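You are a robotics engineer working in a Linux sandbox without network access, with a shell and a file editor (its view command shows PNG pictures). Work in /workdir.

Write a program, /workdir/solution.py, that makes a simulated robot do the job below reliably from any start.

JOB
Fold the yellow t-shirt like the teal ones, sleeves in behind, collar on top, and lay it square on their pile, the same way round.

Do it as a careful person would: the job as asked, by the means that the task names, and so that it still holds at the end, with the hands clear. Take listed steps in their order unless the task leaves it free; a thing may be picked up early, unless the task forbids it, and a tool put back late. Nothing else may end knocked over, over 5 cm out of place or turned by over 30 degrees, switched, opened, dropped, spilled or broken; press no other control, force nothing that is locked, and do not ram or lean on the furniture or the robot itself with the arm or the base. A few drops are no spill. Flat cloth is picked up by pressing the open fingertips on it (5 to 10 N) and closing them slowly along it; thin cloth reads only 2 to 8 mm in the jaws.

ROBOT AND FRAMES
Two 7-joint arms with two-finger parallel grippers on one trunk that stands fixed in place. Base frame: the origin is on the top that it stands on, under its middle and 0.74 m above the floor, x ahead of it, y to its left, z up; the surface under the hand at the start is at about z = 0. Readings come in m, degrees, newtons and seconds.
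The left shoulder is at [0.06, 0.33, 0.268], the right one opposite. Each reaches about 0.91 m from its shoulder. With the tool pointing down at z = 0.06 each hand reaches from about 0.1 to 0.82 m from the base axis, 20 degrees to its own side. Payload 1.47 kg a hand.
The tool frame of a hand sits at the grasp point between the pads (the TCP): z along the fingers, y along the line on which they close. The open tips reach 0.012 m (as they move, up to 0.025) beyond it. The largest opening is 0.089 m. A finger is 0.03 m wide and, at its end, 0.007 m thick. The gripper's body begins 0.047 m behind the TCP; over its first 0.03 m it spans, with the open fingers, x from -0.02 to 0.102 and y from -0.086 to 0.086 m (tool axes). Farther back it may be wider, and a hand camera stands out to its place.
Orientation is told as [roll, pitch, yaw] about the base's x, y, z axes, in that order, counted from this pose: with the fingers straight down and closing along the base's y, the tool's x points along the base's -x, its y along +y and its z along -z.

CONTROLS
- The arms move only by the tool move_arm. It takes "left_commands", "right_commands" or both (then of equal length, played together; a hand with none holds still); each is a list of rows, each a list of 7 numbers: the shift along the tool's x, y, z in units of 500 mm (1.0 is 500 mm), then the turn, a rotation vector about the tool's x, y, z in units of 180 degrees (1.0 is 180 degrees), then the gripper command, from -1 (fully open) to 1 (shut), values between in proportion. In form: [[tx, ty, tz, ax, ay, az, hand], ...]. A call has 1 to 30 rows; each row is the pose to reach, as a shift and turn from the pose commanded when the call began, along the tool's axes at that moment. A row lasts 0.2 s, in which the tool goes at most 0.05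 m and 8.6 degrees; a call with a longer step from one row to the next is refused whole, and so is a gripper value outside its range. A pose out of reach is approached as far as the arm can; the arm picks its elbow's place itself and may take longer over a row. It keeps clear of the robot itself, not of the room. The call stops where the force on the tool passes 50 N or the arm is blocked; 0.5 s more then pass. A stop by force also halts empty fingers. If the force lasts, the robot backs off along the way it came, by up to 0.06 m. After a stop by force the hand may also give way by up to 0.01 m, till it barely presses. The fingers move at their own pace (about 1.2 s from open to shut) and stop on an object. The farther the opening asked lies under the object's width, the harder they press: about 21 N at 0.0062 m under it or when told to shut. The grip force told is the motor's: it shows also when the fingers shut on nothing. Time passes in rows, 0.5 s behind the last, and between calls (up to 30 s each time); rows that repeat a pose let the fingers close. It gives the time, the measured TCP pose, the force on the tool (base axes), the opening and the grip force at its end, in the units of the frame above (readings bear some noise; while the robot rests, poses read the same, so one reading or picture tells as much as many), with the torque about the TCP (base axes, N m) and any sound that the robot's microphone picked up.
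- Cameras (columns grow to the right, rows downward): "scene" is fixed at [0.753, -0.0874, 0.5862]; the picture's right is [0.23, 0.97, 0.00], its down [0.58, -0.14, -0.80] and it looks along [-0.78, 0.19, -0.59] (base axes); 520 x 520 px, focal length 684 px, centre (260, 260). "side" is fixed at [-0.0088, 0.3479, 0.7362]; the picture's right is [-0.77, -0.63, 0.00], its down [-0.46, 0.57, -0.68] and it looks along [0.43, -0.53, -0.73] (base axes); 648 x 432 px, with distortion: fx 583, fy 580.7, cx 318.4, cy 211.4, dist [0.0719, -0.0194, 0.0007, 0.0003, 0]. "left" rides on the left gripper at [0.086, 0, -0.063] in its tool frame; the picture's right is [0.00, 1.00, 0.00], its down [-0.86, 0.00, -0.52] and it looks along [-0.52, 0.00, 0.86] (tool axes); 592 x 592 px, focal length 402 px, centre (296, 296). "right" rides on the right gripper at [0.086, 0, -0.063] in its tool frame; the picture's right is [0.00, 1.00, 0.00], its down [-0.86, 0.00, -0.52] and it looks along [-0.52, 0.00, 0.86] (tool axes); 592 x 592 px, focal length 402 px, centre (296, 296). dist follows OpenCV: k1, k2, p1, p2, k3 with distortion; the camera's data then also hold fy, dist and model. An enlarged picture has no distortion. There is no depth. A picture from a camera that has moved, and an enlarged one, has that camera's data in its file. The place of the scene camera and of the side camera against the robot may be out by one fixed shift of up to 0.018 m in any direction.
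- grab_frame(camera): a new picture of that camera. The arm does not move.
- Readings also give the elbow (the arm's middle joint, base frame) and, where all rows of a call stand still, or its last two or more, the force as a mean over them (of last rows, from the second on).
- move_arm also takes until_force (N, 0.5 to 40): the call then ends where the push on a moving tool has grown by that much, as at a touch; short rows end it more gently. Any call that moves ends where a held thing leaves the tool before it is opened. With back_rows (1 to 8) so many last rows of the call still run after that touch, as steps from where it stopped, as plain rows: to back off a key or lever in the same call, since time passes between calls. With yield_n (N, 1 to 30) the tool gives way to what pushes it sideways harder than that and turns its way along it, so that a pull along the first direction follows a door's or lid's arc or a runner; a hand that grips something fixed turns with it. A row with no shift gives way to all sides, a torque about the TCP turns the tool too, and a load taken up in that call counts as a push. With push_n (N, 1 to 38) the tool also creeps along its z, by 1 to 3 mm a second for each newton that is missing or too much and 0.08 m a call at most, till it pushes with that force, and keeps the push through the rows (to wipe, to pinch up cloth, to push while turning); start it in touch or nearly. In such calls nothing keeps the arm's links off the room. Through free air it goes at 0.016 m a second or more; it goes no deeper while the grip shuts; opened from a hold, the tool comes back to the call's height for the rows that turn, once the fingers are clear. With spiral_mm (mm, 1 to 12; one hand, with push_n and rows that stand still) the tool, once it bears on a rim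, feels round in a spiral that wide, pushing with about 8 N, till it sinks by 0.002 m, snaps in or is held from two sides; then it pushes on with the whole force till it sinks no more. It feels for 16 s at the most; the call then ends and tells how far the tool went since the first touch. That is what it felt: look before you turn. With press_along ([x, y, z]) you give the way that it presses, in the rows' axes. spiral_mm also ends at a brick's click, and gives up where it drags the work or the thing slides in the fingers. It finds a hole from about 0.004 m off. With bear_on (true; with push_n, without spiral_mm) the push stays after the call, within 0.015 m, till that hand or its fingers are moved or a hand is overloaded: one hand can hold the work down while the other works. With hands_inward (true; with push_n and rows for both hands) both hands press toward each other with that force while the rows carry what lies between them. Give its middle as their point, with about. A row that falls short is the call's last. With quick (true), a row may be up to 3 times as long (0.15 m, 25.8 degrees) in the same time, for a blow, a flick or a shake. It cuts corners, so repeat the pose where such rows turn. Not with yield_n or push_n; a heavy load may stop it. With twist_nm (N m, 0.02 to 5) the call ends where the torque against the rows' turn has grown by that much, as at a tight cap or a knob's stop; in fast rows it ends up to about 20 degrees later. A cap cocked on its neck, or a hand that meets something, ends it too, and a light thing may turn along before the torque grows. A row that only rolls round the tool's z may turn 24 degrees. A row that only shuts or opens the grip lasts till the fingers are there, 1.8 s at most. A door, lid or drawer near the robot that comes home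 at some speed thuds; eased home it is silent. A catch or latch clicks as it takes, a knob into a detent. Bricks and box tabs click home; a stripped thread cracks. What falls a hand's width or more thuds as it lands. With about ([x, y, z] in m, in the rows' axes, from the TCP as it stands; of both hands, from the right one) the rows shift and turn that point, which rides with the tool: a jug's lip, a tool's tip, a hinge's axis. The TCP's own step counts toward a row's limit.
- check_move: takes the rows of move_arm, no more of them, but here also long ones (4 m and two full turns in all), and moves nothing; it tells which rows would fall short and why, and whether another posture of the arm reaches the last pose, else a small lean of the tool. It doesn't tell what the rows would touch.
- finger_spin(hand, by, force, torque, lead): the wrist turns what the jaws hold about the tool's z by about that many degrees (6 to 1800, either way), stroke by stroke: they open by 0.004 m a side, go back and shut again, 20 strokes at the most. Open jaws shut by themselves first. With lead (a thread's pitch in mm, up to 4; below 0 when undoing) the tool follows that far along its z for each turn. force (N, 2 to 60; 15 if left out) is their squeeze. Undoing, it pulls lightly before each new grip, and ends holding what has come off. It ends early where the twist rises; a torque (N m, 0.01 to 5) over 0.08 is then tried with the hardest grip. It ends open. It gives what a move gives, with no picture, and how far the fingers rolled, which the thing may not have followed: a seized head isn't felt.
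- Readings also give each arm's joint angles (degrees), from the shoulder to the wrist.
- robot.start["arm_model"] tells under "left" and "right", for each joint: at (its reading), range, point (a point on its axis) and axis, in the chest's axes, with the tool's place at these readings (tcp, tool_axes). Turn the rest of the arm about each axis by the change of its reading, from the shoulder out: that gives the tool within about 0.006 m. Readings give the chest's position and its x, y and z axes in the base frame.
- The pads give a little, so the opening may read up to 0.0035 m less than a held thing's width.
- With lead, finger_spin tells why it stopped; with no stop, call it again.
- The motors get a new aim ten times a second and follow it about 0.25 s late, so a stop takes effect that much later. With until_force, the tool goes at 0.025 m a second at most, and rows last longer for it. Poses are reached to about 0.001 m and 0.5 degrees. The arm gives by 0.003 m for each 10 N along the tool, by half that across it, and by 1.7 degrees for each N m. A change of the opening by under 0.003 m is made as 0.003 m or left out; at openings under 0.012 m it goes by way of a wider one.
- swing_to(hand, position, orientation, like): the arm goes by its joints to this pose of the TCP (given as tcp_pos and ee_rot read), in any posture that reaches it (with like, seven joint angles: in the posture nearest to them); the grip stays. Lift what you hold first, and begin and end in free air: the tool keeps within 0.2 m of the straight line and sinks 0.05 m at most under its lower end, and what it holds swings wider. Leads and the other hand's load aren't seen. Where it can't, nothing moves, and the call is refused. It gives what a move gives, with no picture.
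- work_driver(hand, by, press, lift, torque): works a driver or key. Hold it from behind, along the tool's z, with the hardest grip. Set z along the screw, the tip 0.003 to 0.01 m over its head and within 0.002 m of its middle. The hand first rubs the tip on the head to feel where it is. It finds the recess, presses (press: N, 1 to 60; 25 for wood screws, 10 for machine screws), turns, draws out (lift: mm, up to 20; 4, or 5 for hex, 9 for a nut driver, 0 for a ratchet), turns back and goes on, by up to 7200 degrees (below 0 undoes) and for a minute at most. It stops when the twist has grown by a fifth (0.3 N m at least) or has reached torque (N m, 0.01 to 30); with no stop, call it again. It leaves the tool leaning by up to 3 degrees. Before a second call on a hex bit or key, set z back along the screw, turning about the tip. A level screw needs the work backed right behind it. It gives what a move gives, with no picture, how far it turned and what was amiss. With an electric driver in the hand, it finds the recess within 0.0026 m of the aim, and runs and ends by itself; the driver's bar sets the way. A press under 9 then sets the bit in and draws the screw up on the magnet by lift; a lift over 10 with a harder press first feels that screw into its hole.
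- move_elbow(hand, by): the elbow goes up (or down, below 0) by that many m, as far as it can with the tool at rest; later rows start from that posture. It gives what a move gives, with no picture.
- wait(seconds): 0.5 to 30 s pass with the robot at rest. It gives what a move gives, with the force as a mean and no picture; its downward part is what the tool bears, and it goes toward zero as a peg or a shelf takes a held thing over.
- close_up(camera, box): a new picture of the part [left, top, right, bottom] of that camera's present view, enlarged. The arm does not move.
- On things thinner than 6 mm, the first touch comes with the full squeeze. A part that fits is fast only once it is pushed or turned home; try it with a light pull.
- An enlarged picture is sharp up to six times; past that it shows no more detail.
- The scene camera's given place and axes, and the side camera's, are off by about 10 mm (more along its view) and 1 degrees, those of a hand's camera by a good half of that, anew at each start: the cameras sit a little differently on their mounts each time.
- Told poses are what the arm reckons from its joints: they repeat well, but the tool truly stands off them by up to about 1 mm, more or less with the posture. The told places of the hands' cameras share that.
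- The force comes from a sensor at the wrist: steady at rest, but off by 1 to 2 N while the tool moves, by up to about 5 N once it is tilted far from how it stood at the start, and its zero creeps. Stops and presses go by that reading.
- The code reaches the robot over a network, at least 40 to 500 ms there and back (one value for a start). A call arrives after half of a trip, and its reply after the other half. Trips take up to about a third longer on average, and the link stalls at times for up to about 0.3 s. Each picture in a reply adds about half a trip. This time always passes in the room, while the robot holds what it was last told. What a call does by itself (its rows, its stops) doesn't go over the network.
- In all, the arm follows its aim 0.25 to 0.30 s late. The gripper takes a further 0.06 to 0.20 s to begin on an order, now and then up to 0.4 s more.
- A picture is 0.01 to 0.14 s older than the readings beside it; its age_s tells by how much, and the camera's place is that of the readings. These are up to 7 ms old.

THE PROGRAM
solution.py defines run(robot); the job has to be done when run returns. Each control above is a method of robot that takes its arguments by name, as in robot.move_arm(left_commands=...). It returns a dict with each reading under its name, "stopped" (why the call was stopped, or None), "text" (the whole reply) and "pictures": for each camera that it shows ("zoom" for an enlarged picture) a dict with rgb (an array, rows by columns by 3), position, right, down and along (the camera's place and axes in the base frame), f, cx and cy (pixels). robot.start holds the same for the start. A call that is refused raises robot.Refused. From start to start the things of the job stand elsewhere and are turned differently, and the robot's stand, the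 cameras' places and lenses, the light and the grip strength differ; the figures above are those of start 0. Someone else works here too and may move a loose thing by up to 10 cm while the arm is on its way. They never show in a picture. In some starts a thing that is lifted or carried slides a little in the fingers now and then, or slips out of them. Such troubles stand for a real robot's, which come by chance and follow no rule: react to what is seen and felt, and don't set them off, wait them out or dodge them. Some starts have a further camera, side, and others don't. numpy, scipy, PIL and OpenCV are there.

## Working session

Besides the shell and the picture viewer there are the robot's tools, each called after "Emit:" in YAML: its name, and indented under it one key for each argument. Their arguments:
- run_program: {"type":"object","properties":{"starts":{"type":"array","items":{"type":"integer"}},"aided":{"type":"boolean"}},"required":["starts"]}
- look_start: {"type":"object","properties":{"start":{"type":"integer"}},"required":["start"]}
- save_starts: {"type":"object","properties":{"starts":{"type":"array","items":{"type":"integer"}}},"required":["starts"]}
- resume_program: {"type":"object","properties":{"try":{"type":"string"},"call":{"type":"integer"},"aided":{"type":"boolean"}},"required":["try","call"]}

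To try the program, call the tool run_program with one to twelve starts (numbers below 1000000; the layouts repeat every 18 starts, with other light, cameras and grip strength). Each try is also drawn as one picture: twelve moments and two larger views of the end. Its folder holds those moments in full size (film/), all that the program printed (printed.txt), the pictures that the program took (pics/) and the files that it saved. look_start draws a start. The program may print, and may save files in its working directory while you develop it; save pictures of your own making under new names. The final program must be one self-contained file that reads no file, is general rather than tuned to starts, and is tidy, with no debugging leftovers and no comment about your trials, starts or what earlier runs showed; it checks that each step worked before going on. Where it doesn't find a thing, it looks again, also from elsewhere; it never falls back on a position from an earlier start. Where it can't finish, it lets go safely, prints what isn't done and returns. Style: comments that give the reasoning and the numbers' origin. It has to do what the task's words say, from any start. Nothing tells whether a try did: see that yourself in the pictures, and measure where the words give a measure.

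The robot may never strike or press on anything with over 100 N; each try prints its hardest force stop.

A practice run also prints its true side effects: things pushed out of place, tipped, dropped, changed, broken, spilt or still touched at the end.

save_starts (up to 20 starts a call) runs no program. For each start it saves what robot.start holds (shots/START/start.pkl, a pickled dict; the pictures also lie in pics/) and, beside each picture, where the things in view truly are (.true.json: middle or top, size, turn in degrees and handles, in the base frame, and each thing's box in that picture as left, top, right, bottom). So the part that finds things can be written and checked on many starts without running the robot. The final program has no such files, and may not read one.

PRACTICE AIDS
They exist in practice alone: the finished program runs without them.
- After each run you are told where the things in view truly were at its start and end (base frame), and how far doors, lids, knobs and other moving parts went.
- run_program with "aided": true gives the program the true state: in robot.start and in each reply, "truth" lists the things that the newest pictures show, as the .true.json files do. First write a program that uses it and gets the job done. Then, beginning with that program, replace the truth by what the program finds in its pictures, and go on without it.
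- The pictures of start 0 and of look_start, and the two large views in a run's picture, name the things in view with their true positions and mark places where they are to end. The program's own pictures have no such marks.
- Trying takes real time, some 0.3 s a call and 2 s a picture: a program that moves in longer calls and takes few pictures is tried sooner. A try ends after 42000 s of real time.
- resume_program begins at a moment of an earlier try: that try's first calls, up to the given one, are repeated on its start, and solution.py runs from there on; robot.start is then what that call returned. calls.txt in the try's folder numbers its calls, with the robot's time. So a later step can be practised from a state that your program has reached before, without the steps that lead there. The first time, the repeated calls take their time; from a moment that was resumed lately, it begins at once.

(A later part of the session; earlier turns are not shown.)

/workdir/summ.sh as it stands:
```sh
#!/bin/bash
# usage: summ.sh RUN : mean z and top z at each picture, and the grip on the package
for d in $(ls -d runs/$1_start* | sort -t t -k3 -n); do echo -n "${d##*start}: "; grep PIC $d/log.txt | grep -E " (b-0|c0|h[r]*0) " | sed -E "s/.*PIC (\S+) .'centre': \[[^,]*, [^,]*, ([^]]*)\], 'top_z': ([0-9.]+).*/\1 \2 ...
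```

```bash
cd /workdir; for n in 19 29 31 34 35; do echo "#### $n"; grep -E "^[0-9]|^      " runs/007_start$n/log.txt | grep -v PIC | tail -$([ $n = 31 ] && echo 52 || echo 27) | cut -c1-150; done
```

```text
#### 19
      l [0.3796, 0.3399, 0.2245] [0.1, 0.5, -180.0] F [-0.3, 0.0, 0.1] op 0.0297 j [0.8, -29.9, -2.4, 145.4, -1.2, 64.1, -0.7]
      r [0.3567, 0.0509, 0.4316] [0.1, 20.0, -179.9] F [0.2, 0.5, -0.4] op 0.0888 j [-31.7, -31.8, 66.6, 94.7, 17.6, 81.7, 35.7]
16 move_arm t=31.1 {} 
      l [0.5023, 0.2136, 0.0559] [0.0, -0.2, -168.9] F [-0.2, -0.1, -0.1] op 0.0423 j [6.4, 14.3, 8.2, 130.9, -3.4, 35.2, 28.3]
      r [0.2378, 0.2375, 0.0567] [0.1, 0.1, -168.9] F [0.2, 0.2, -0.5] op 0.0428 j [-67.4, -49.5, 128.5, 94.0, 44.0, 58.8, 35.7]
18 move_arm t=32.5 {} 
      l [0.5026, 0.2134, 0.0284] [0.0, -0.2, -168.9] F [-0.1, 0.0, 0.1] op 0.0423 j [6.8, 18.2, 7.6, 131.1, -4.4, 31.1, 29.1]
      r [0.2376, 0.2377, 0.0285] [0.0, 0.1, -169.0] F [0.2, 0.2, 0.0] op 0.0428 j [-69.2, -51.4, 131.7, 94.3, 44.9, 55.5, 35.3]
19 move_arm t=35.4 {'push_n': 7} 
      l [0.5086, 0.1947, 0.0275] [0.0, 0.3, -169.0] F [-0.5, 1.2, 7.1] op 0.0039 j [8.9, 19.8, 7.7, 129.2, -5.3, 31.1, 31.7]
      r [0.242, 0.2215, 0.0271] [-0.6, 0.0, -169.0] F [0.7, 1.5, 6.0] op 0.0039 j [-68.1, -49.4, 131.0, 98.9, 46.0, 53.3, 32.7]
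20 move_arm t=39.3 {} 
      l [0.5154, 0.1333, 0.0369] [-0.1, -0.1, -169.0] F [-0.3, 0.0, 0.4] op 0.0039 j [14.3, 22.6, 9.2, 122.4, -6.2, 35.5, 38.8]
      r [0.278, 0.0257, 0.0378] [0.7, -0.1, -168.9] F [0.5, 0.1, 0.2] op 0.0039 j [-55.5, -26.6, 116.3, 137.1, 40.0, 38.1, 18.7]
21 move_arm t=42.4 {} 
      l [0.5214, 0.1037, 0.119] [-0.2, -0.1, -168.9] F [-0.2, -0.2, -0.3] op 0.03 j [16.0, 16.2, 10.7, 115.6, -4.0, 48.7, 40.1]
      r [0.2844, -0.0044, 0.1199] [0.6, 0.0, -168.9] F [0.1, -0.3, -0.1] op 0.03 j [-23.0, -19.8, 77.9, 140.1, 25.9, 47.7, 24.8]
22 move_arm t=45.8 {} 
      l [0.3807, 0.3394, 0.2246] [0.1, -0.2, -179.8] F [-0.1, -0.2, -0.2] op 0.03 j [2.4, -29.2, -3.7, 144.7, -1.9, 64.7, 0.1]
      r [0.3451, 0.0378, 0.3814] [0.0, 20.0, -169.0] F [0.5, 0.1, 0.0] op 0.0888 j [-19.4, -35.1, 58.0, 110.8, 21.4, 71.2, 23.4]
24 move_arm t=50.9 {} 
      l [0.3106, -0.0827, 0.0871] [0.0, -0.2, -169.6] F [0.0, 0.2, 0.1] op 0.044 j [-50.1, -61.0, 94.8, 119.0, 66.0, 72.8, 26.3]
      r [0.554, -0.0529, 0.0771] [-0.2, 0.0, -169.3] F [0.2, -0.1, -0.2] op 0.0423 j [-110.2, -39.5, 131.9, 102.4, 35.8, 54.6, -4.3]
25 move_arm t=52.9 {} 
      l [0.3107, -0.0822, 0.0878] [0.0, -0.2, -169.6] F [-0.1, 0.1, -0.1] op 0.03 j [-50.0, -60.9, 94.7, 119.1, 66.0, 72.8, 26.2]
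26 move_arm t=55.8 {} 
      r [0.5543, -0.0524, 0.2244] [-0.2, 0.0, -169.3] F [0.1, 0.4, -0.6] op 0.0297 j [-106.4, -29.2, 123.9, 92.3, 25.4, 72.1, 2.3]
#### 29
      r [0.379, -0.4334, 0.3892] [0.1, 21.8, -70.2] F [-0.1, 0.4, 0.0] op 0.0889 j [-2.5, -15.1, -22.1, 104.7, 10.5, 104.3, -131.8]
4 move_arm t=9.9 {} 
      r [0.3716, -0.3513, 0.1249] [-0.2, 0.3, -69.7] F [-0.4, 0.0, 0.5] op 0.0299 j [0.8, -21.7, -5.0, 156.6, -2.3, 45.3, -112.5]
5 move_arm t=13.7 {'until_force': 2} stopped in row 14 (right hand): the force on the tool changed by as much as was asked; the
      r [0.3716, -0.3514, 0.065] [-0.2, 0.3, -69.7] F [0.0, 0.0, -0.3] op 0.0299 j [1.5, -11.3, -5.8, 160.2, -1.8, 31.4, -113.0]
6 move_arm t=15.8 {} 
      l [0.3801, 0.3401, 0.2249] [-0.2, 0.0, 179.8] F [0.1, 0.3, 0.1] op 0.0295 j [-0.8, -29.4, -0.8, 144.9, -0.7, 64.5, -1.4]
      r [0.3673, -0.3966, 0.247] [0.3, 24.7, -60.1] F [-0.2, 0.4, -0.1] op 0.0889 j [1.1, -16.5, -22.2, 129.1, 10.0, 85.1, -141.6]
8 move_arm t=19.2 {} 
      l [0.3799, 0.3403, 0.2247] [0.2, 0.1, -179.7] F [0.0, 0.3, -0.2] op 0.0295 j [-0.8, -29.5, -1.0, 145.0, -0.3, 64.4, -1.4]
      r [0.3842, -0.0548, 0.287] [-0.2, 25.4, -29.9] F [-0.6, 0.3, -0.5] op 0.0889 j [24.7, -0.6, 3.6, 108.6, 21.4, 86.5, -125.8]
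10 move_arm t=22.6 {} 
      l [0.38, 0.34, 0.2245] [-0.2, -0.1, 179.7] F [0.0, 0.2, 0.0] op 0.0295 j [-0.8, -29.4, -0.8, 144.9, -0.7, 64.6, -1.4]
      r [0.3393, -0.2022, 0.4217] [0.2, 31.2, -89.9] F [-0.2, 0.3, -0.1] op 0.0889 j [8.6, -37.4, -5.5, 124.1, 27.8, 90.5, -85.0]
12 move_arm t=26.1 {} 
      l [0.3801, 0.34, 0.2245] [0.3, 0.0, -179.8] F [0.3, 0.1, -0.2] op 0.0295 j [-0.8, -29.4, -1.0, 145.0, -0.3, 64.5, -1.4]
      r [0.3407, 0.0077, 0.3857] [-0.1, 25.0, -89.9] F [-0.2, 0.1, -0.1] op 0.0889 j [13.1, -23.2, 22.2, 118.0, 30.8, 71.0, -62.4]
14 move_arm t=29.9 {} 
      l [0.38, 0.3401, 0.2246] [0.0, 0.0, -180.0] F [0.1, 0.1, -0.3] op 0.0295 j [-0.8, -29.5, -0.9, 145.0, -0.5, 64.5, -1.4]
      r [0.2827, 0.0637, 0.4316] [0.3, 20.4, 179.8] F [0.1, -0.1, 0.0] op 0.0889 j [-20.9, -37.8, 61.2, 97.6, 19.5, 85.6, 40.9]
16 move_arm t=34.9 {} stopped in row 14 (left hand): the arm was blocked (arm near the other arm); the commanded
      l [0.4424, 0.2163, 0.072] [-0.3, -0.2, -171.5] F [0.0, 0.1, 0.0] op 0.0436 j [13.2, 2.9, 3.4, 142.8, -0.6, 34.7, 25.7]
      r [0.1901, 0.1938, 0.0776] [0.1, -0.3, -170.9] F [-0.9, 0.1, -0.9] op 0.0432 j [-52.2, -42.9, 119.3, 108.1, 45.2, 57.4, 37.6]
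17 move_arm t=38.1 {} 
      l [0.4429, 0.216, 0.2243] [-0.3, -0.2, -171.5] F [0.0, 0.3, -0.3] op 0.0295 j [13.0, -12.9, 3.4, 131.1, 0.7, 62.0, 24.6]
18 move_arm t=42.0 {} 
      r [0.1921, 0.1939, 0.2237] [0.1, -0.2, -171.2] F [0.1, 0.1, 0.1] op 0.0299 j [-46.1, -32.7, 107.4, 98.7, 32.6, 73.6, 45.1]
#### 31
8 move_arm t=18.1 {} 
      l [0.3805, 0.3394, 0.2253] [-0.2, -0.2, 179.9] F [-0.1, 0.2, -0.2] op 0.0296 j [-0.2, -29.2, -1.2, 144.6, -0.8, 64.8, -1.0]
      r [0.3832, -0.056, 0.2862] [-0.2, 25.1, -30.1] F [-0.1, -0.1, -0.1] op 0.0888 j [25.7, -1.1, 2.7, 109.2, 21.2, 86.0, -125.7]
10 move_arm t=21.3 {} 
      l [0.3801, 0.3404, 0.2239] [0.2, 0.1, -179.6] F [0.0, 0.1, 0.0] op 0.0296 j [-0.3, -29.6, -1.5, 145.1, -0.6, 64.3, -1.0]
      r [0.3402, -0.201, 0.422] [0.2, 31.1, -89.7] F [-0.1, 0.0, 0.0] op 0.0888 j [8.3, -37.0, -5.1, 123.7, 28.0, 90.6, -85.1]
12 move_arm t=23.2 {} 
      l [0.3792, 0.3398, 0.2253] [-0.2, -0.2, 179.9] F [-0.1, 0.0, 0.0] op 0.0296 j [-0.2, -29.5, -1.3, 144.8, -0.9, 64.9, -1.0]
      r [0.3391, 0.0093, 0.3864] [-0.3, 24.9, -90.1] F [-0.4, -0.8, -0.2] op 0.0888 j [14.5, -23.0, 21.3, 117.9, 30.3, 70.9, -61.5]
14 move_arm t=26.2 {} 
      l [0.3803, 0.3402, 0.224] [0.2, 0.1, 179.9] F [-0.1, 0.1, 0.0] op 0.0296 j [-0.2, -29.4, -1.6, 145.1, -0.6, 64.3, -1.4]
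      r [0.2477, 0.0357, 0.4313] [-0.2, 20.2, 179.7] F [0.2, 0.0, 0.0] op 0.0888 j [-14.6, -46.4, 52.6, 104.2, 24.3, 88.7, 37.0]
16 move_arm t=31.2 {} 
      l [0.3971, 0.2027, 0.0565] [-0.2, 0.2, -165.9] F [0.0, -0.2, 0.0] op 0.0429 j [18.8, -1.2, 2.0, 151.4, -0.4, 29.7, 35.3]
      r [0.1287, 0.2093, 0.056] [0.2, -0.2, -165.7] F [0.1, -0.6, -0.3] op 0.0432 j [45.6, 35.0, 41.2, 109.0, -30.5, 47.7, 88.7]
18 move_arm t=32.3 {} 
      l [0.3969, 0.2016, 0.0416] [-0.2, 0.2, -165.9] F [-0.3, 0.2, 0.0] op 0.0429 j [18.8, 1.6, 2.1, 151.6, -0.8, 26.7, 35.7]
      r [0.1303, 0.2101, 0.0484] [0.0, -0.1, -165.7] F [-0.2, -0.1, 0.0] op 0.0432 j [46.0, 35.7, 40.4, 109.2, -31.2, 46.6, 89.0]
19 move_arm t=35.2 {'push_n': 7} 
      l [0.4019, 0.1824, 0.0273] [-0.2, 0.3, -165.8] F [-0.3, -0.1, 0.6] op 0.0 j [20.2, 6.1, 3.1, 149.4, -1.6, 24.4, 38.8]
      r [0.1352, 0.1912, 0.034] [-0.2, -0.1, -165.7] F [-0.1, 0.1, 0.2] op 0.0 j [44.4, 34.5, 39.7, 114.0, -32.0, 42.7, 89.1]
20 move_arm t=38.3 {} 
      l [0.3965, 0.2023, 0.1097] [-0.2, 0.3, -165.8] F [0.0, -0.3, -0.1] op 0.0301 j [18.5, -9.9, 2.4, 149.3, 0.1, 40.4, 35.0]
      r [0.1299, 0.2103, 0.1163] [-0.3, 0.0, -165.7] F [0.1, 0.1, -0.2] op 0.0301 j [43.3, 28.4, 44.4, 107.6, -24.2, 53.6, 84.6]
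21 move_arm t=42.0 {} 
      l [0.381, 0.3411, 0.2237] [0.4, 0.0, 179.9] F [-0.3, 0.1, -0.1] op 0.0301 j [11.6, -29.8, -12.3, 144.8, -6.3, 64.6, 3.5]
      r [0.2475, 0.0207, 0.3826] [0.3, 19.8, -165.9] F [-0.3, 0.2, -0.3] op 0.0888 j [17.2, -35.1, 38.6, 120.4, 8.9, 72.7, 37.7]
23 move_arm t=46.3 {} 
      l [0.3927, 0.2087, 0.0561] [-0.1, -0.2, -164.8] F [-0.1, 0.2, 0.2] op 0.0413 j [16.7, -2.0, 3.4, 152.4, 0.3, 29.8, 35.0]
      r [0.1343, 0.2108, 0.0573] [-0.1, 0.2, -164.5] F [0.1, 0.1, 0.0] op 0.0432 j [44.4, 35.4, 42.1, 108.8, -31.8, 47.8, 87.8]
25 move_arm t=48.2 {} 
      l [0.3929, 0.2091, 0.0423] [-0.1, -0.2, -164.8] F [-0.2, 0.2, 0.2] op 0.0413 j [16.6, 0.6, 3.3, 152.7, 0.0, 26.9, 35.1]
      r [0.1334, 0.2107, 0.0476] [-0.1, 0.2, -164.5] F [-0.1, 0.0, 0.2] op 0.0432 j [45.0, 36.4, 41.3, 109.0, -32.6, 46.8, 88.4]
26 move_arm t=51.1 {'push_n': 9} 
      l [0.3996, 0.1911, 0.0268] [-0.1, 0.3, -164.6] F [-1.5, 2.4, 9.4] op 0.0045 j [18.0, 5.4, 4.1, 150.6, -1.6, 23.8, 39.0]
      r [0.1385, 0.1919, 0.0287] [-0.1, 0.1, -164.6] F [0.0, 0.1, 0.2] op 0.0 j [43.8, 35.7, 40.1, 113.4, -33.7, 42.8, 88.8]
27 move_arm t=53.8 {} 
      l [0.3935, 0.21, 0.1088] [-0.1, -0.1, -164.6] F [-0.2, 0.0, 0.2] op 0.0296 j [16.4, -10.6, 3.5, 150.0, 1.0, 40.7, 34.5]
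      r [0.1325, 0.2119, 0.1119] [-0.1, 0.1, -164.6] F [-0.4, -0.3, 0.1] op 0.0301 j [42.8, 29.6, 44.9, 107.1, -25.8, 53.6, 84.3]
28 move_arm t=57.4 {} 
      l [0.3803, 0.34, 0.2253] [-0.1, 0.0, 179.9] F [-0.1, -0.1, -0.1] op 0.0296 j [10.4, -30.0, -10.6, 144.7, -6.0, 64.9, 3.6]
      r [0.2482, 0.0235, 0.3811] [0.2, 19.8, -164.7] F [0.2, -0.2, -0.1] op 0.0883 j [15.6, -35.5, 39.7, 120.5, 10.2, 72.2, 35.7]
30 move_arm t=60.9 {} 
      l [0.3905, 0.2113, 0.0565] [0.2, 0.0, -165.0] F [0.0, 0.1, 0.2] op 0.0435 j [15.2, -2.7, 4.5, 153.2, 0.8, 29.3, 34.2]
      r [0.1325, 0.2109, 0.0588] [0.2, 0.0, -164.7] F [-0.4, 0.2, -0.2] op 0.0429 j [43.5, 36.1, 43.6, 108.3, -32.6, 49.0, 88.6]
32 move_arm t=62.2 {} 
      l [0.3917, 0.2108, 0.0368] [0.2, 0.0, -165.0] F [-0.2, 0.2, 0.1] op 0.0435 j [15.1, 1.3, 4.6, 153.3, 0.1, 25.3, 34.6]
      r [0.1325, 0.2133, 0.0494] [0.1, 0.1, -164.7] F [0.0, -0.1, 0.2] op 0.0429 j [44.4, 37.2, 42.5, 108.0, -33.6, 48.0, 89.3]
33 move_arm t=65.3 {} 
      l [0.3913, 0.2097, 0.226] [-0.1, 0.1, -164.9] F [0.0, -0.1, 0.6] op 0.0296 j [15.1, -22.6, 4.4, 139.5, 1.8, 63.1, 33.5]
34 move_arm t=68.0 {} 
      r [0.1323, 0.2116, 0.1836] [-0.2, 0.3, -164.8] F [0.4, -0.1, -0.1] op 0.0301 j [37.5, 24.9, 52.3, 102.7, -22.2, 63.0, 82.3]
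#### 34
      l [0.4905, 0.1849, 0.0266] [0.0, 0.3, -173.6] F [0.3, -1.2, 7.1] op 0.0035 j [9.8, 17.9, 8.5, 132.3, -5.4, 29.8, 29.0]
      r [0.2289, 0.2307, 0.0273] [-0.2, 0.2, -173.7] F [0.6, 1.0, 6.2] op 0.004 j [-64.5, -52.9, 127.1, 96.8, 49.7, 56.4, 37.7]
20 move_arm t=35.2 {} 
      l [0.4951, 0.1254, 0.0375] [-0.1, -0.1, -173.5] F [0.7, -0.3, 0.0] op 0.0032 j [15.1, 20.4, 10.1, 125.9, -6.3, 34.3, 36.3]
      r [0.2512, 0.0359, 0.0362] [-0.1, -0.1, -173.3] F [0.2, 0.1, 0.8] op 0.004 j [-47.6, -29.7, 112.5, 137.8, 46.0, 39.6, 22.5]
21 move_arm t=38.2 {} 
      l [0.4986, 0.0962, 0.1198] [-0.1, -0.4, -173.1] F [-0.1, -0.2, 0.1] op 0.0305 j [16.7, 13.4, 11.8, 119.4, -3.5, 47.9, 37.5]
      r [0.2542, 0.0075, 0.1188] [-0.2, 0.0, -173.2] F [0.0, 0.0, 0.1] op 0.03 j [-19.3, -26.6, 78.2, 141.0, 34.8, 50.3, 26.9]
22 move_arm t=41.0 {} 
      l [0.3801, 0.3399, 0.2245] [0.2, 0.1, 180.0] F [0.2, -0.3, -0.2] op 0.0305 j [2.7, -29.6, -4.1, 145.0, -2.0, 64.4, -0.1]
      r [0.316, 0.0455, 0.3814] [0.1, 19.8, -173.2] F [0.3, -0.9, 0.4] op 0.0887 j [-18.7, -39.2, 58.6, 110.3, 23.1, 74.8, 28.8]
24 move_arm t=45.8 {} 
      l [0.2748, -0.1731, 0.0548] [-0.4, 0.2, -173.9] F [0.7, -0.2, 0.1] op 0.0415 j [89.2, 30.4, -24.2, 109.1, 16.9, 44.4, 61.7]
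      r [0.5201, -0.0731, 0.0565] [0.2, -0.1, -173.5] F [-0.2, 0.0, 0.4] op 0.0428 j [-102.3, -38.7, 126.4, 112.3, 40.7, 50.3, -4.3]
26 move_arm t=46.9 {} 
      l [0.2748, -0.1729, 0.029] [0.2, 0.0, -173.5] F [0.2, -0.5, -0.2] op 0.0415 j [87.9, 33.0, -22.5, 109.8, 18.8, 40.6, 60.7]
      r [0.5202, -0.0723, 0.028] [-0.2, -0.2, -174.0] F [0.0, -0.1, 0.0] op 0.0428 j [-104.5, -41.7, 129.3, 112.3, 44.4, 47.9, -6.1]
27 move_arm t=49.8 {'push_n': 7} 
      l [0.2737, -0.1555, 0.0268] [0.5, -0.3, -173.5] F [0.4, -0.3, 6.6] op 0.0035 j [87.6, 30.6, -22.4, 114.2, 19.0, 38.2, 59.6]
      r [0.5192, -0.0529, 0.0273] [-0.4, 0.4, -173.9] F [-0.6, -0.3, 7.0] op 0.0045 j [-103.5, -42.8, 129.8, 110.6, 45.0, 48.0, -4.4]
28 move_arm t=51.6 {} 
      l [0.2738, -0.1555, 0.0268] [0.5, -0.3, -173.5] F [0.5, -0.2, 6.5] op 0.0035 j [87.6, 30.6, -22.4, 114.2, 19.0, 38.2, 59.6]
      r [0.517, -0.0518, 0.0318] [-0.3, 0.1, -173.9] F [0.1, -0.3, 0.5] op 0.004 j [-122.1, -32.1, 151.8, 112.6, 23.0, 40.5, 9.5]
29 move_arm t=54.0 {} 
      l [0.2727, -0.1528, 0.0998] [0.0, -0.2, -173.5] F [0.6, 0.2, -0.1] op 0.0295 j [89.8, 22.0, -25.4, 113.0, 12.8, 47.7, 63.8]
30 move_arm t=57.6 {} 
      r [0.5174, -0.0511, 0.2245] [-0.2, 0.1, -173.9] F [0.3, -0.2, 0.3] op 0.03 j [-116.5, -15.2, 144.0, 101.7, 9.8, 66.0, 18.4]
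#### 35
20 move_arm t=36.3 {} 
      l [0.4886, 0.12, 0.0374] [0.0, -0.2, 169.1] F [-0.2, -0.4, 0.3] op 0.0041 j [16.9, 19.9, 9.1, 126.7, -5.5, 33.9, 19.2]
      r [0.2279, 0.1087, 0.0375] [0.6, 0.1, 168.9] F [-0.1, 0.1, 0.4] op 0.0037 j [-45.1, -47.2, 110.4, 123.6, 57.7, 54.2, 41.4]
21 move_arm t=39.1 {} 
      l [0.4824, 0.0909, 0.12] [0.0, -0.1, 169.2] F [-0.1, -0.1, -0.1] op 0.03 j [18.6, 11.3, 11.2, 122.2, -2.9, 46.9, 20.7]
      r [0.2228, 0.0793, 0.1198] [0.5, 0.1, 168.9] F [-0.4, -0.6, -0.3] op 0.0296 j [-30.4, -40.1, 92.1, 128.4, 47.2, 60.7, 45.2]
22 move_arm t=42.5 {} 
      l [0.3812, 0.3403, 0.2241] [0.0, 0.0, 179.7] F [0.0, -0.4, 0.1] op 0.03 j [1.8, -29.2, -3.2, 144.9, -1.8, 64.4, -0.5]
      r [0.2927, 0.0973, 0.3803] [0.0, 19.7, 169.1] F [-0.6, 0.0, 1.0] op 0.0888 j [-32.9, -42.2, 72.4, 96.1, 25.0, 84.5, 50.6]
24 move_arm t=47.0 {} 
      l [0.1918, -0.0992, 0.0578] [0.1, 0.0, 169.0] F [0.0, 0.1, 0.2] op 0.044 j [29.7, 17.2, 42.8, 132.4, -19.7, 36.4, 76.3]
      r [0.456, -0.074, 0.0581] [0.0, 0.1, 169.1] F [-0.5, -0.4, 0.1] op 0.0433 j [-85.5, -34.6, 116.2, 125.2, 43.9, 47.1, 13.1]
26 move_arm t=48.1 {} 
      l [0.1911, -0.0989, 0.0277] [0.0, 0.0, 169.0] F [0.0, 0.2, 0.4] op 0.044 j [33.1, 21.9, 38.5, 132.4, -25.3, 32.7, 80.3]
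      r [0.4538, -0.0746, 0.0282] [0.0, 0.1, 169.1] F [-0.3, 0.1, 0.0] op 0.0433 j [-88.7, -37.5, 120.9, 125.5, 48.3, 44.2, 10.4]
27 move_arm t=50.9 {'push_n': 7} 
      l [0.195, -0.0819, 0.0273] [0.0, 0.3, 168.9] F [-1.1, 0.6, 9.0] op 0.0037 j [31.1, 19.5, 39.0, 135.7, -24.4, 31.1, 78.6]
      r [0.4583, -0.0539, 0.0272] [-0.4, 0.1, 168.9] F [-1.9, -0.8, 8.7] op 0.0033 j [-89.4, -39.5, 122.3, 122.3, 49.3, 45.4, 12.0]
28 move_arm t=53.1 {} 
      l [0.2001, -0.0467, 0.0878] [-0.2, 0.1, 168.9] F [0.0, -0.3, 0.1] op 0.0037 j [21.1, 1.3, 48.5, 141.8, -2.0, 37.4, 60.1]
      r [0.4601, -0.0416, 0.0487] [-0.2, 0.0, 168.9] F [-0.3, -0.2, -0.2] op 0.0033 j [-87.3, -38.6, 119.6, 120.2, 46.4, 48.7, 15.2]
29 move_arm t=55.0 {'until_force': 3} 
      l [0.1994, -0.0474, 0.0542] [-0.1, 0.1, 168.9] F [0.0, -0.1, 0.0] op 0.0037 j [23.0, 8.8, 45.8, 142.6, -12.2, 31.9, 67.8]
30 move_arm t=57.8 {} 
      l [0.1998, -0.0468, 0.0893] [-0.1, 0.1, 168.9] F [-0.1, 0.1, -0.1] op 0.0296 j [20.8, 1.0, 48.9, 141.8, -1.6, 37.6, 59.9]
31 move_arm t=61.5 {} 
      r [0.4606, -0.0409, 0.2251] [-0.2, 0.0, 168.9] F [-0.4, -0.3, -0.1] op 0.03 j [-70.3, -25.2, 95.9, 110.7, 27.2, 68.7, 26.8]
```

View /workdir/runs/007_start29/film.png

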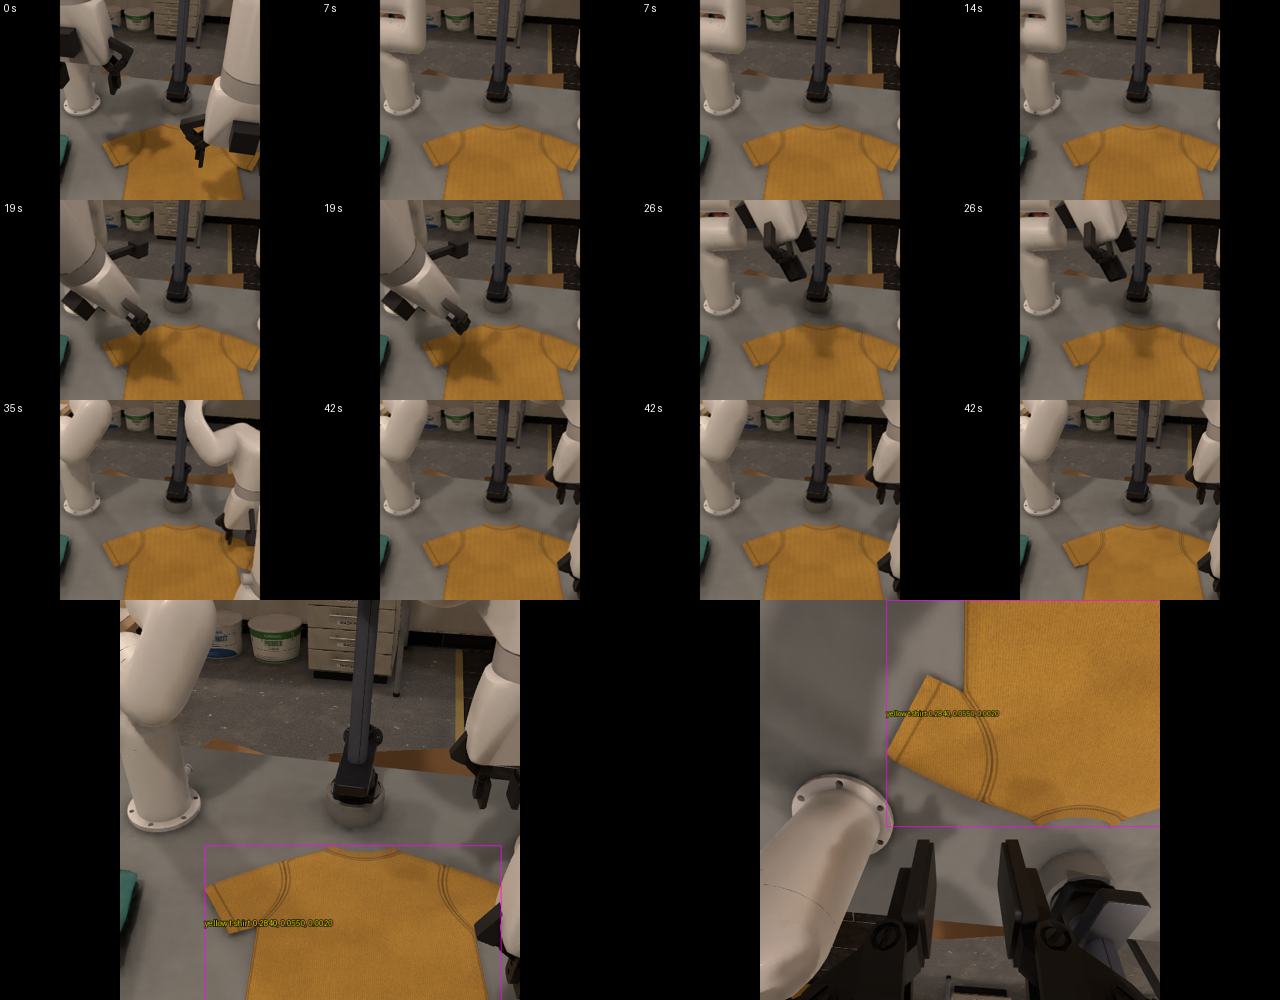

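```bash
cd /workdir; RES=0.00095 COLS=5 python3 stages.py 007 c0; RES=0.00095 COLS=5 OUT=view/b.png python3 stages.py 007 h0,h1,h2,h3; sed -n 16,20p runs/007_start31/calls.txt | cut -c1-600
```

```text
16 31.2 s move_arm
17 31.4 s grab_frame
18 32.3 s move_arm
19 35.2 s move_arm
20 38.3 s move_arm
```

View /workdir/view/a.png

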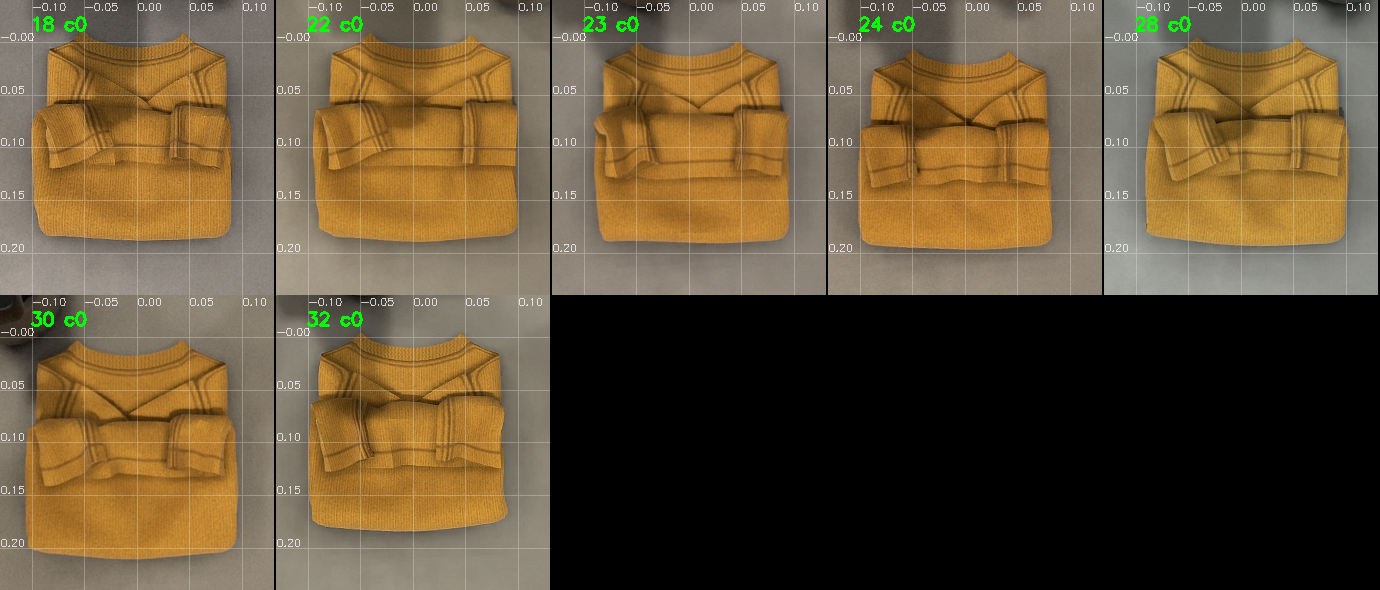

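View /workdir/view/b.png

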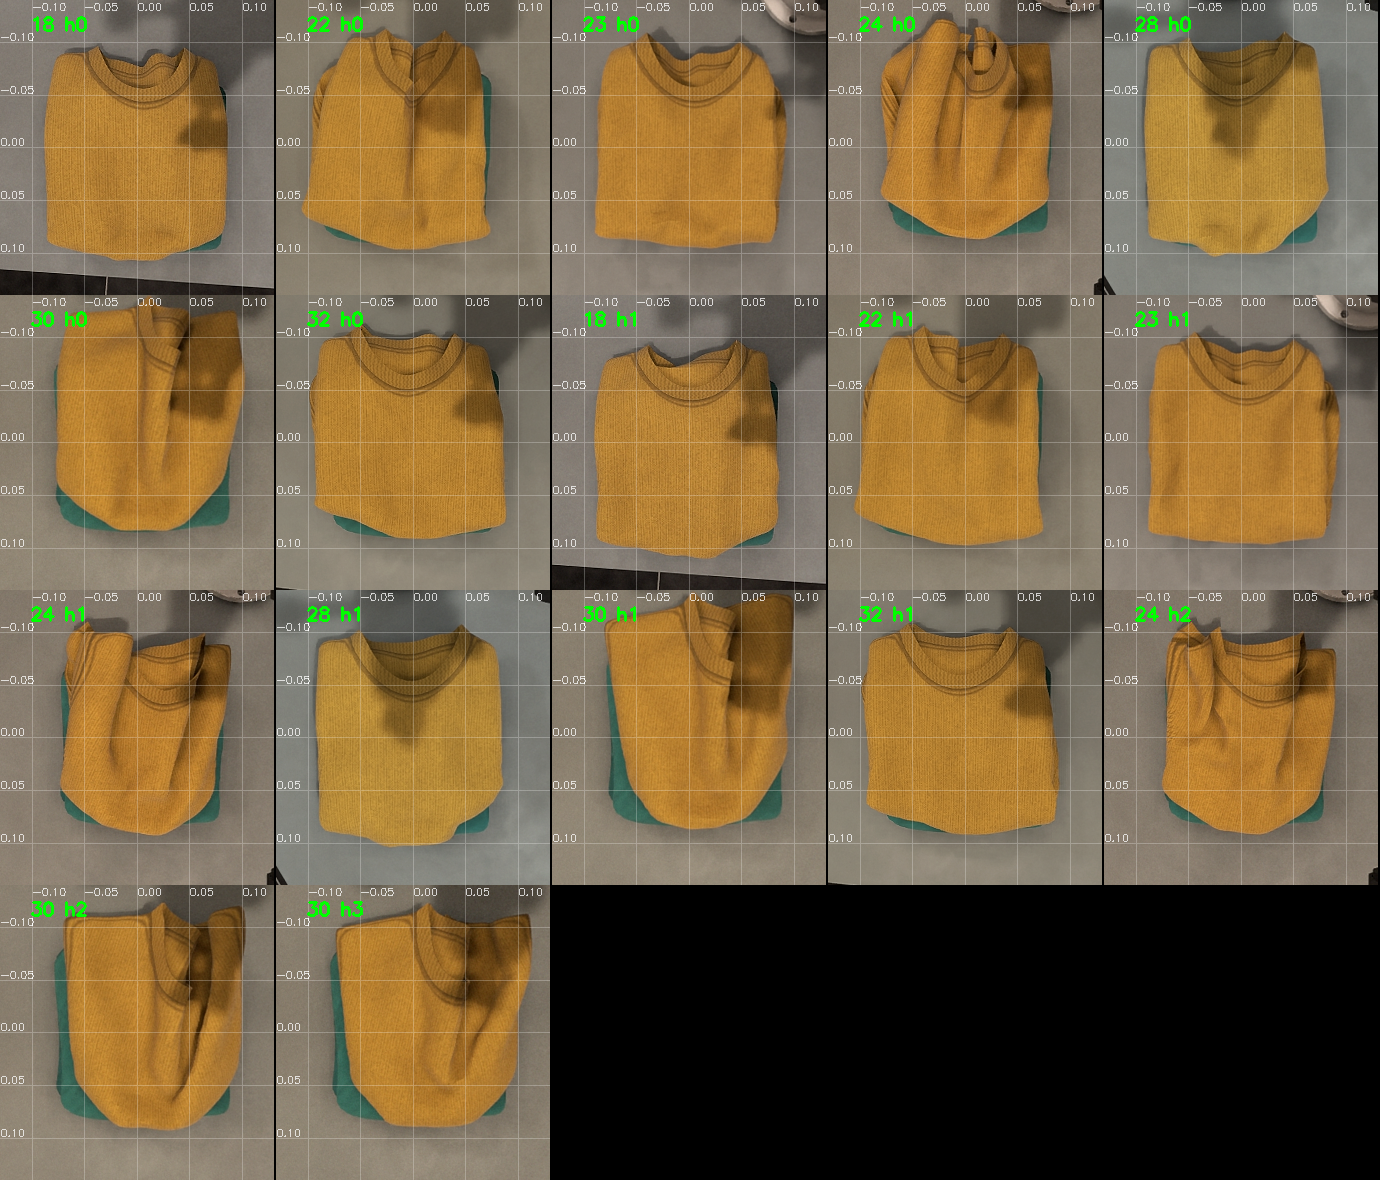

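```bash
cd /workdir; bash summ.sh 006 | cut -c1-230; for d in $(ls -d runs/006_start* | sort -t t -k3 -n); do echo -n "${d##*start}: "; grep -A1 "push_n': 9" $d/log.txt | grep -oE "op [0-9.]+" | tr '\n' ' '; done; echo; RES=0.00105 COLS=6 python3 stages.py 006 c0,h0
```

```text
0: b-0 0.007 0.027 | c0 0.015 0.057 | h0 0.055 0.08 | hr0 0.053 0.073 | op 0.0092 fold 0.175 {pat: 1}
1: b-0 0.007 0.029 | c0 0.014 0.053 | h0 0.057 0.084 | hr0 0.054 0.075 | op 0.0067 fold 0.182 {scoop: 1, pick_tilt: 42, pick_d: 0.05, pat: 1}
2: b-0 0.007 0.029 | c0 0.014 0.052 | h0 0.055 0.078 | hr0 0.054 0.079 | op 0.0044 fold 0.183 {pat: 2}
3: b-0 0.007 0.025 | c0 0.014 0.049 | h0 0.057 0.082 | hr0 0.053 0.076 | op 0.0071 fold 0.182 {pick_tilt: 33, pick_e: 0.04, pick_d: 0.06, pat: 1, lay_over: 0.045, lay_sag: 0.035}
4: b-0 0.007 0.029 | c0 0.015 0.054 | h0 0.059 0.089 | hr0 0.056 0.077 | op 0.0067 fold 0.178 {scoop: 1, pick_tilt: 42, pick_d: 0.05, pat: 2, pick_e: 0.045}
7: b-0 0.007 0.029 | c0 0.014 0.056 | h0 0.057 0.08 | hr0 0.055 0.077 | op 0.0052 fold 0.181 {scoop: 1, pick_tilt: 48, pick_d: 0.05, pick_e: 0.055, pat: 1, lay_t0: 55, lay_t1: 58}
8: b-0 0.007 0.03 | c0 0.014 0.049 | h0 0.055 0.083 | hr0 0.054 0.079 | op 0.0076 fold 0.180 {scoop: 1, pick_tilt: 42, pick_d: 0.05, pick_e: 0.03, pat: 3, lay_t0: 10, lay_over: 0.045, lay_sag: 0.035}
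9: b-0 0.007 0.031 | c0 0.015 0.052 | h0 0.058 0.087 | hr0 0.056 0.078 | op 0.008 fold 0.176 {scoop: 1, pick_tilt: 42, pick_d: 0.05, pat: 3, pick_e: 0.045}
10: b-0 0.007 0.03 | c0 0.015 0.055 | h0 0.058 0.088 | hr0 0.055 0.076 | op 0.0073 fold 0.176 {pick_tilt: 33, pick_e: 0.04, pick_d: 0.06, pat: 2}
12: b-0 0.007 0.03 | c0 0.015 0.057 | h0 0.056 0.08 | hr0 0.055 0.076 | op 0.0065 fold 0.175 {pat: 2, width: -0.008, lay_over: 0.045, lay_sag: 0.035}
15: b-0 0.007 0.029 | c0 0.015 0.05 | h0 0.057 0.08 | hr0 0.054 0.074 | op 0.0068 fold 0.179 {pat: 1, lay_t0: 10, lay_over: 0.01, lay_sag: 0.005, hem_sweep: 0.02}
17: b-0 0.007 0.027 | c0 0.014 0.053 | h0 0.056 0.083 | hr0 0.055 0.078 | op 0.0064 fold 0.183 {pat: 3}
0: op 0.0103 1: 2: op 0.0048 3: op 0.0076 4: 7: 8: 9: 10: op 0.0081 12: op 0.0067 15: op 0.0085 17: op 0.0084 
```

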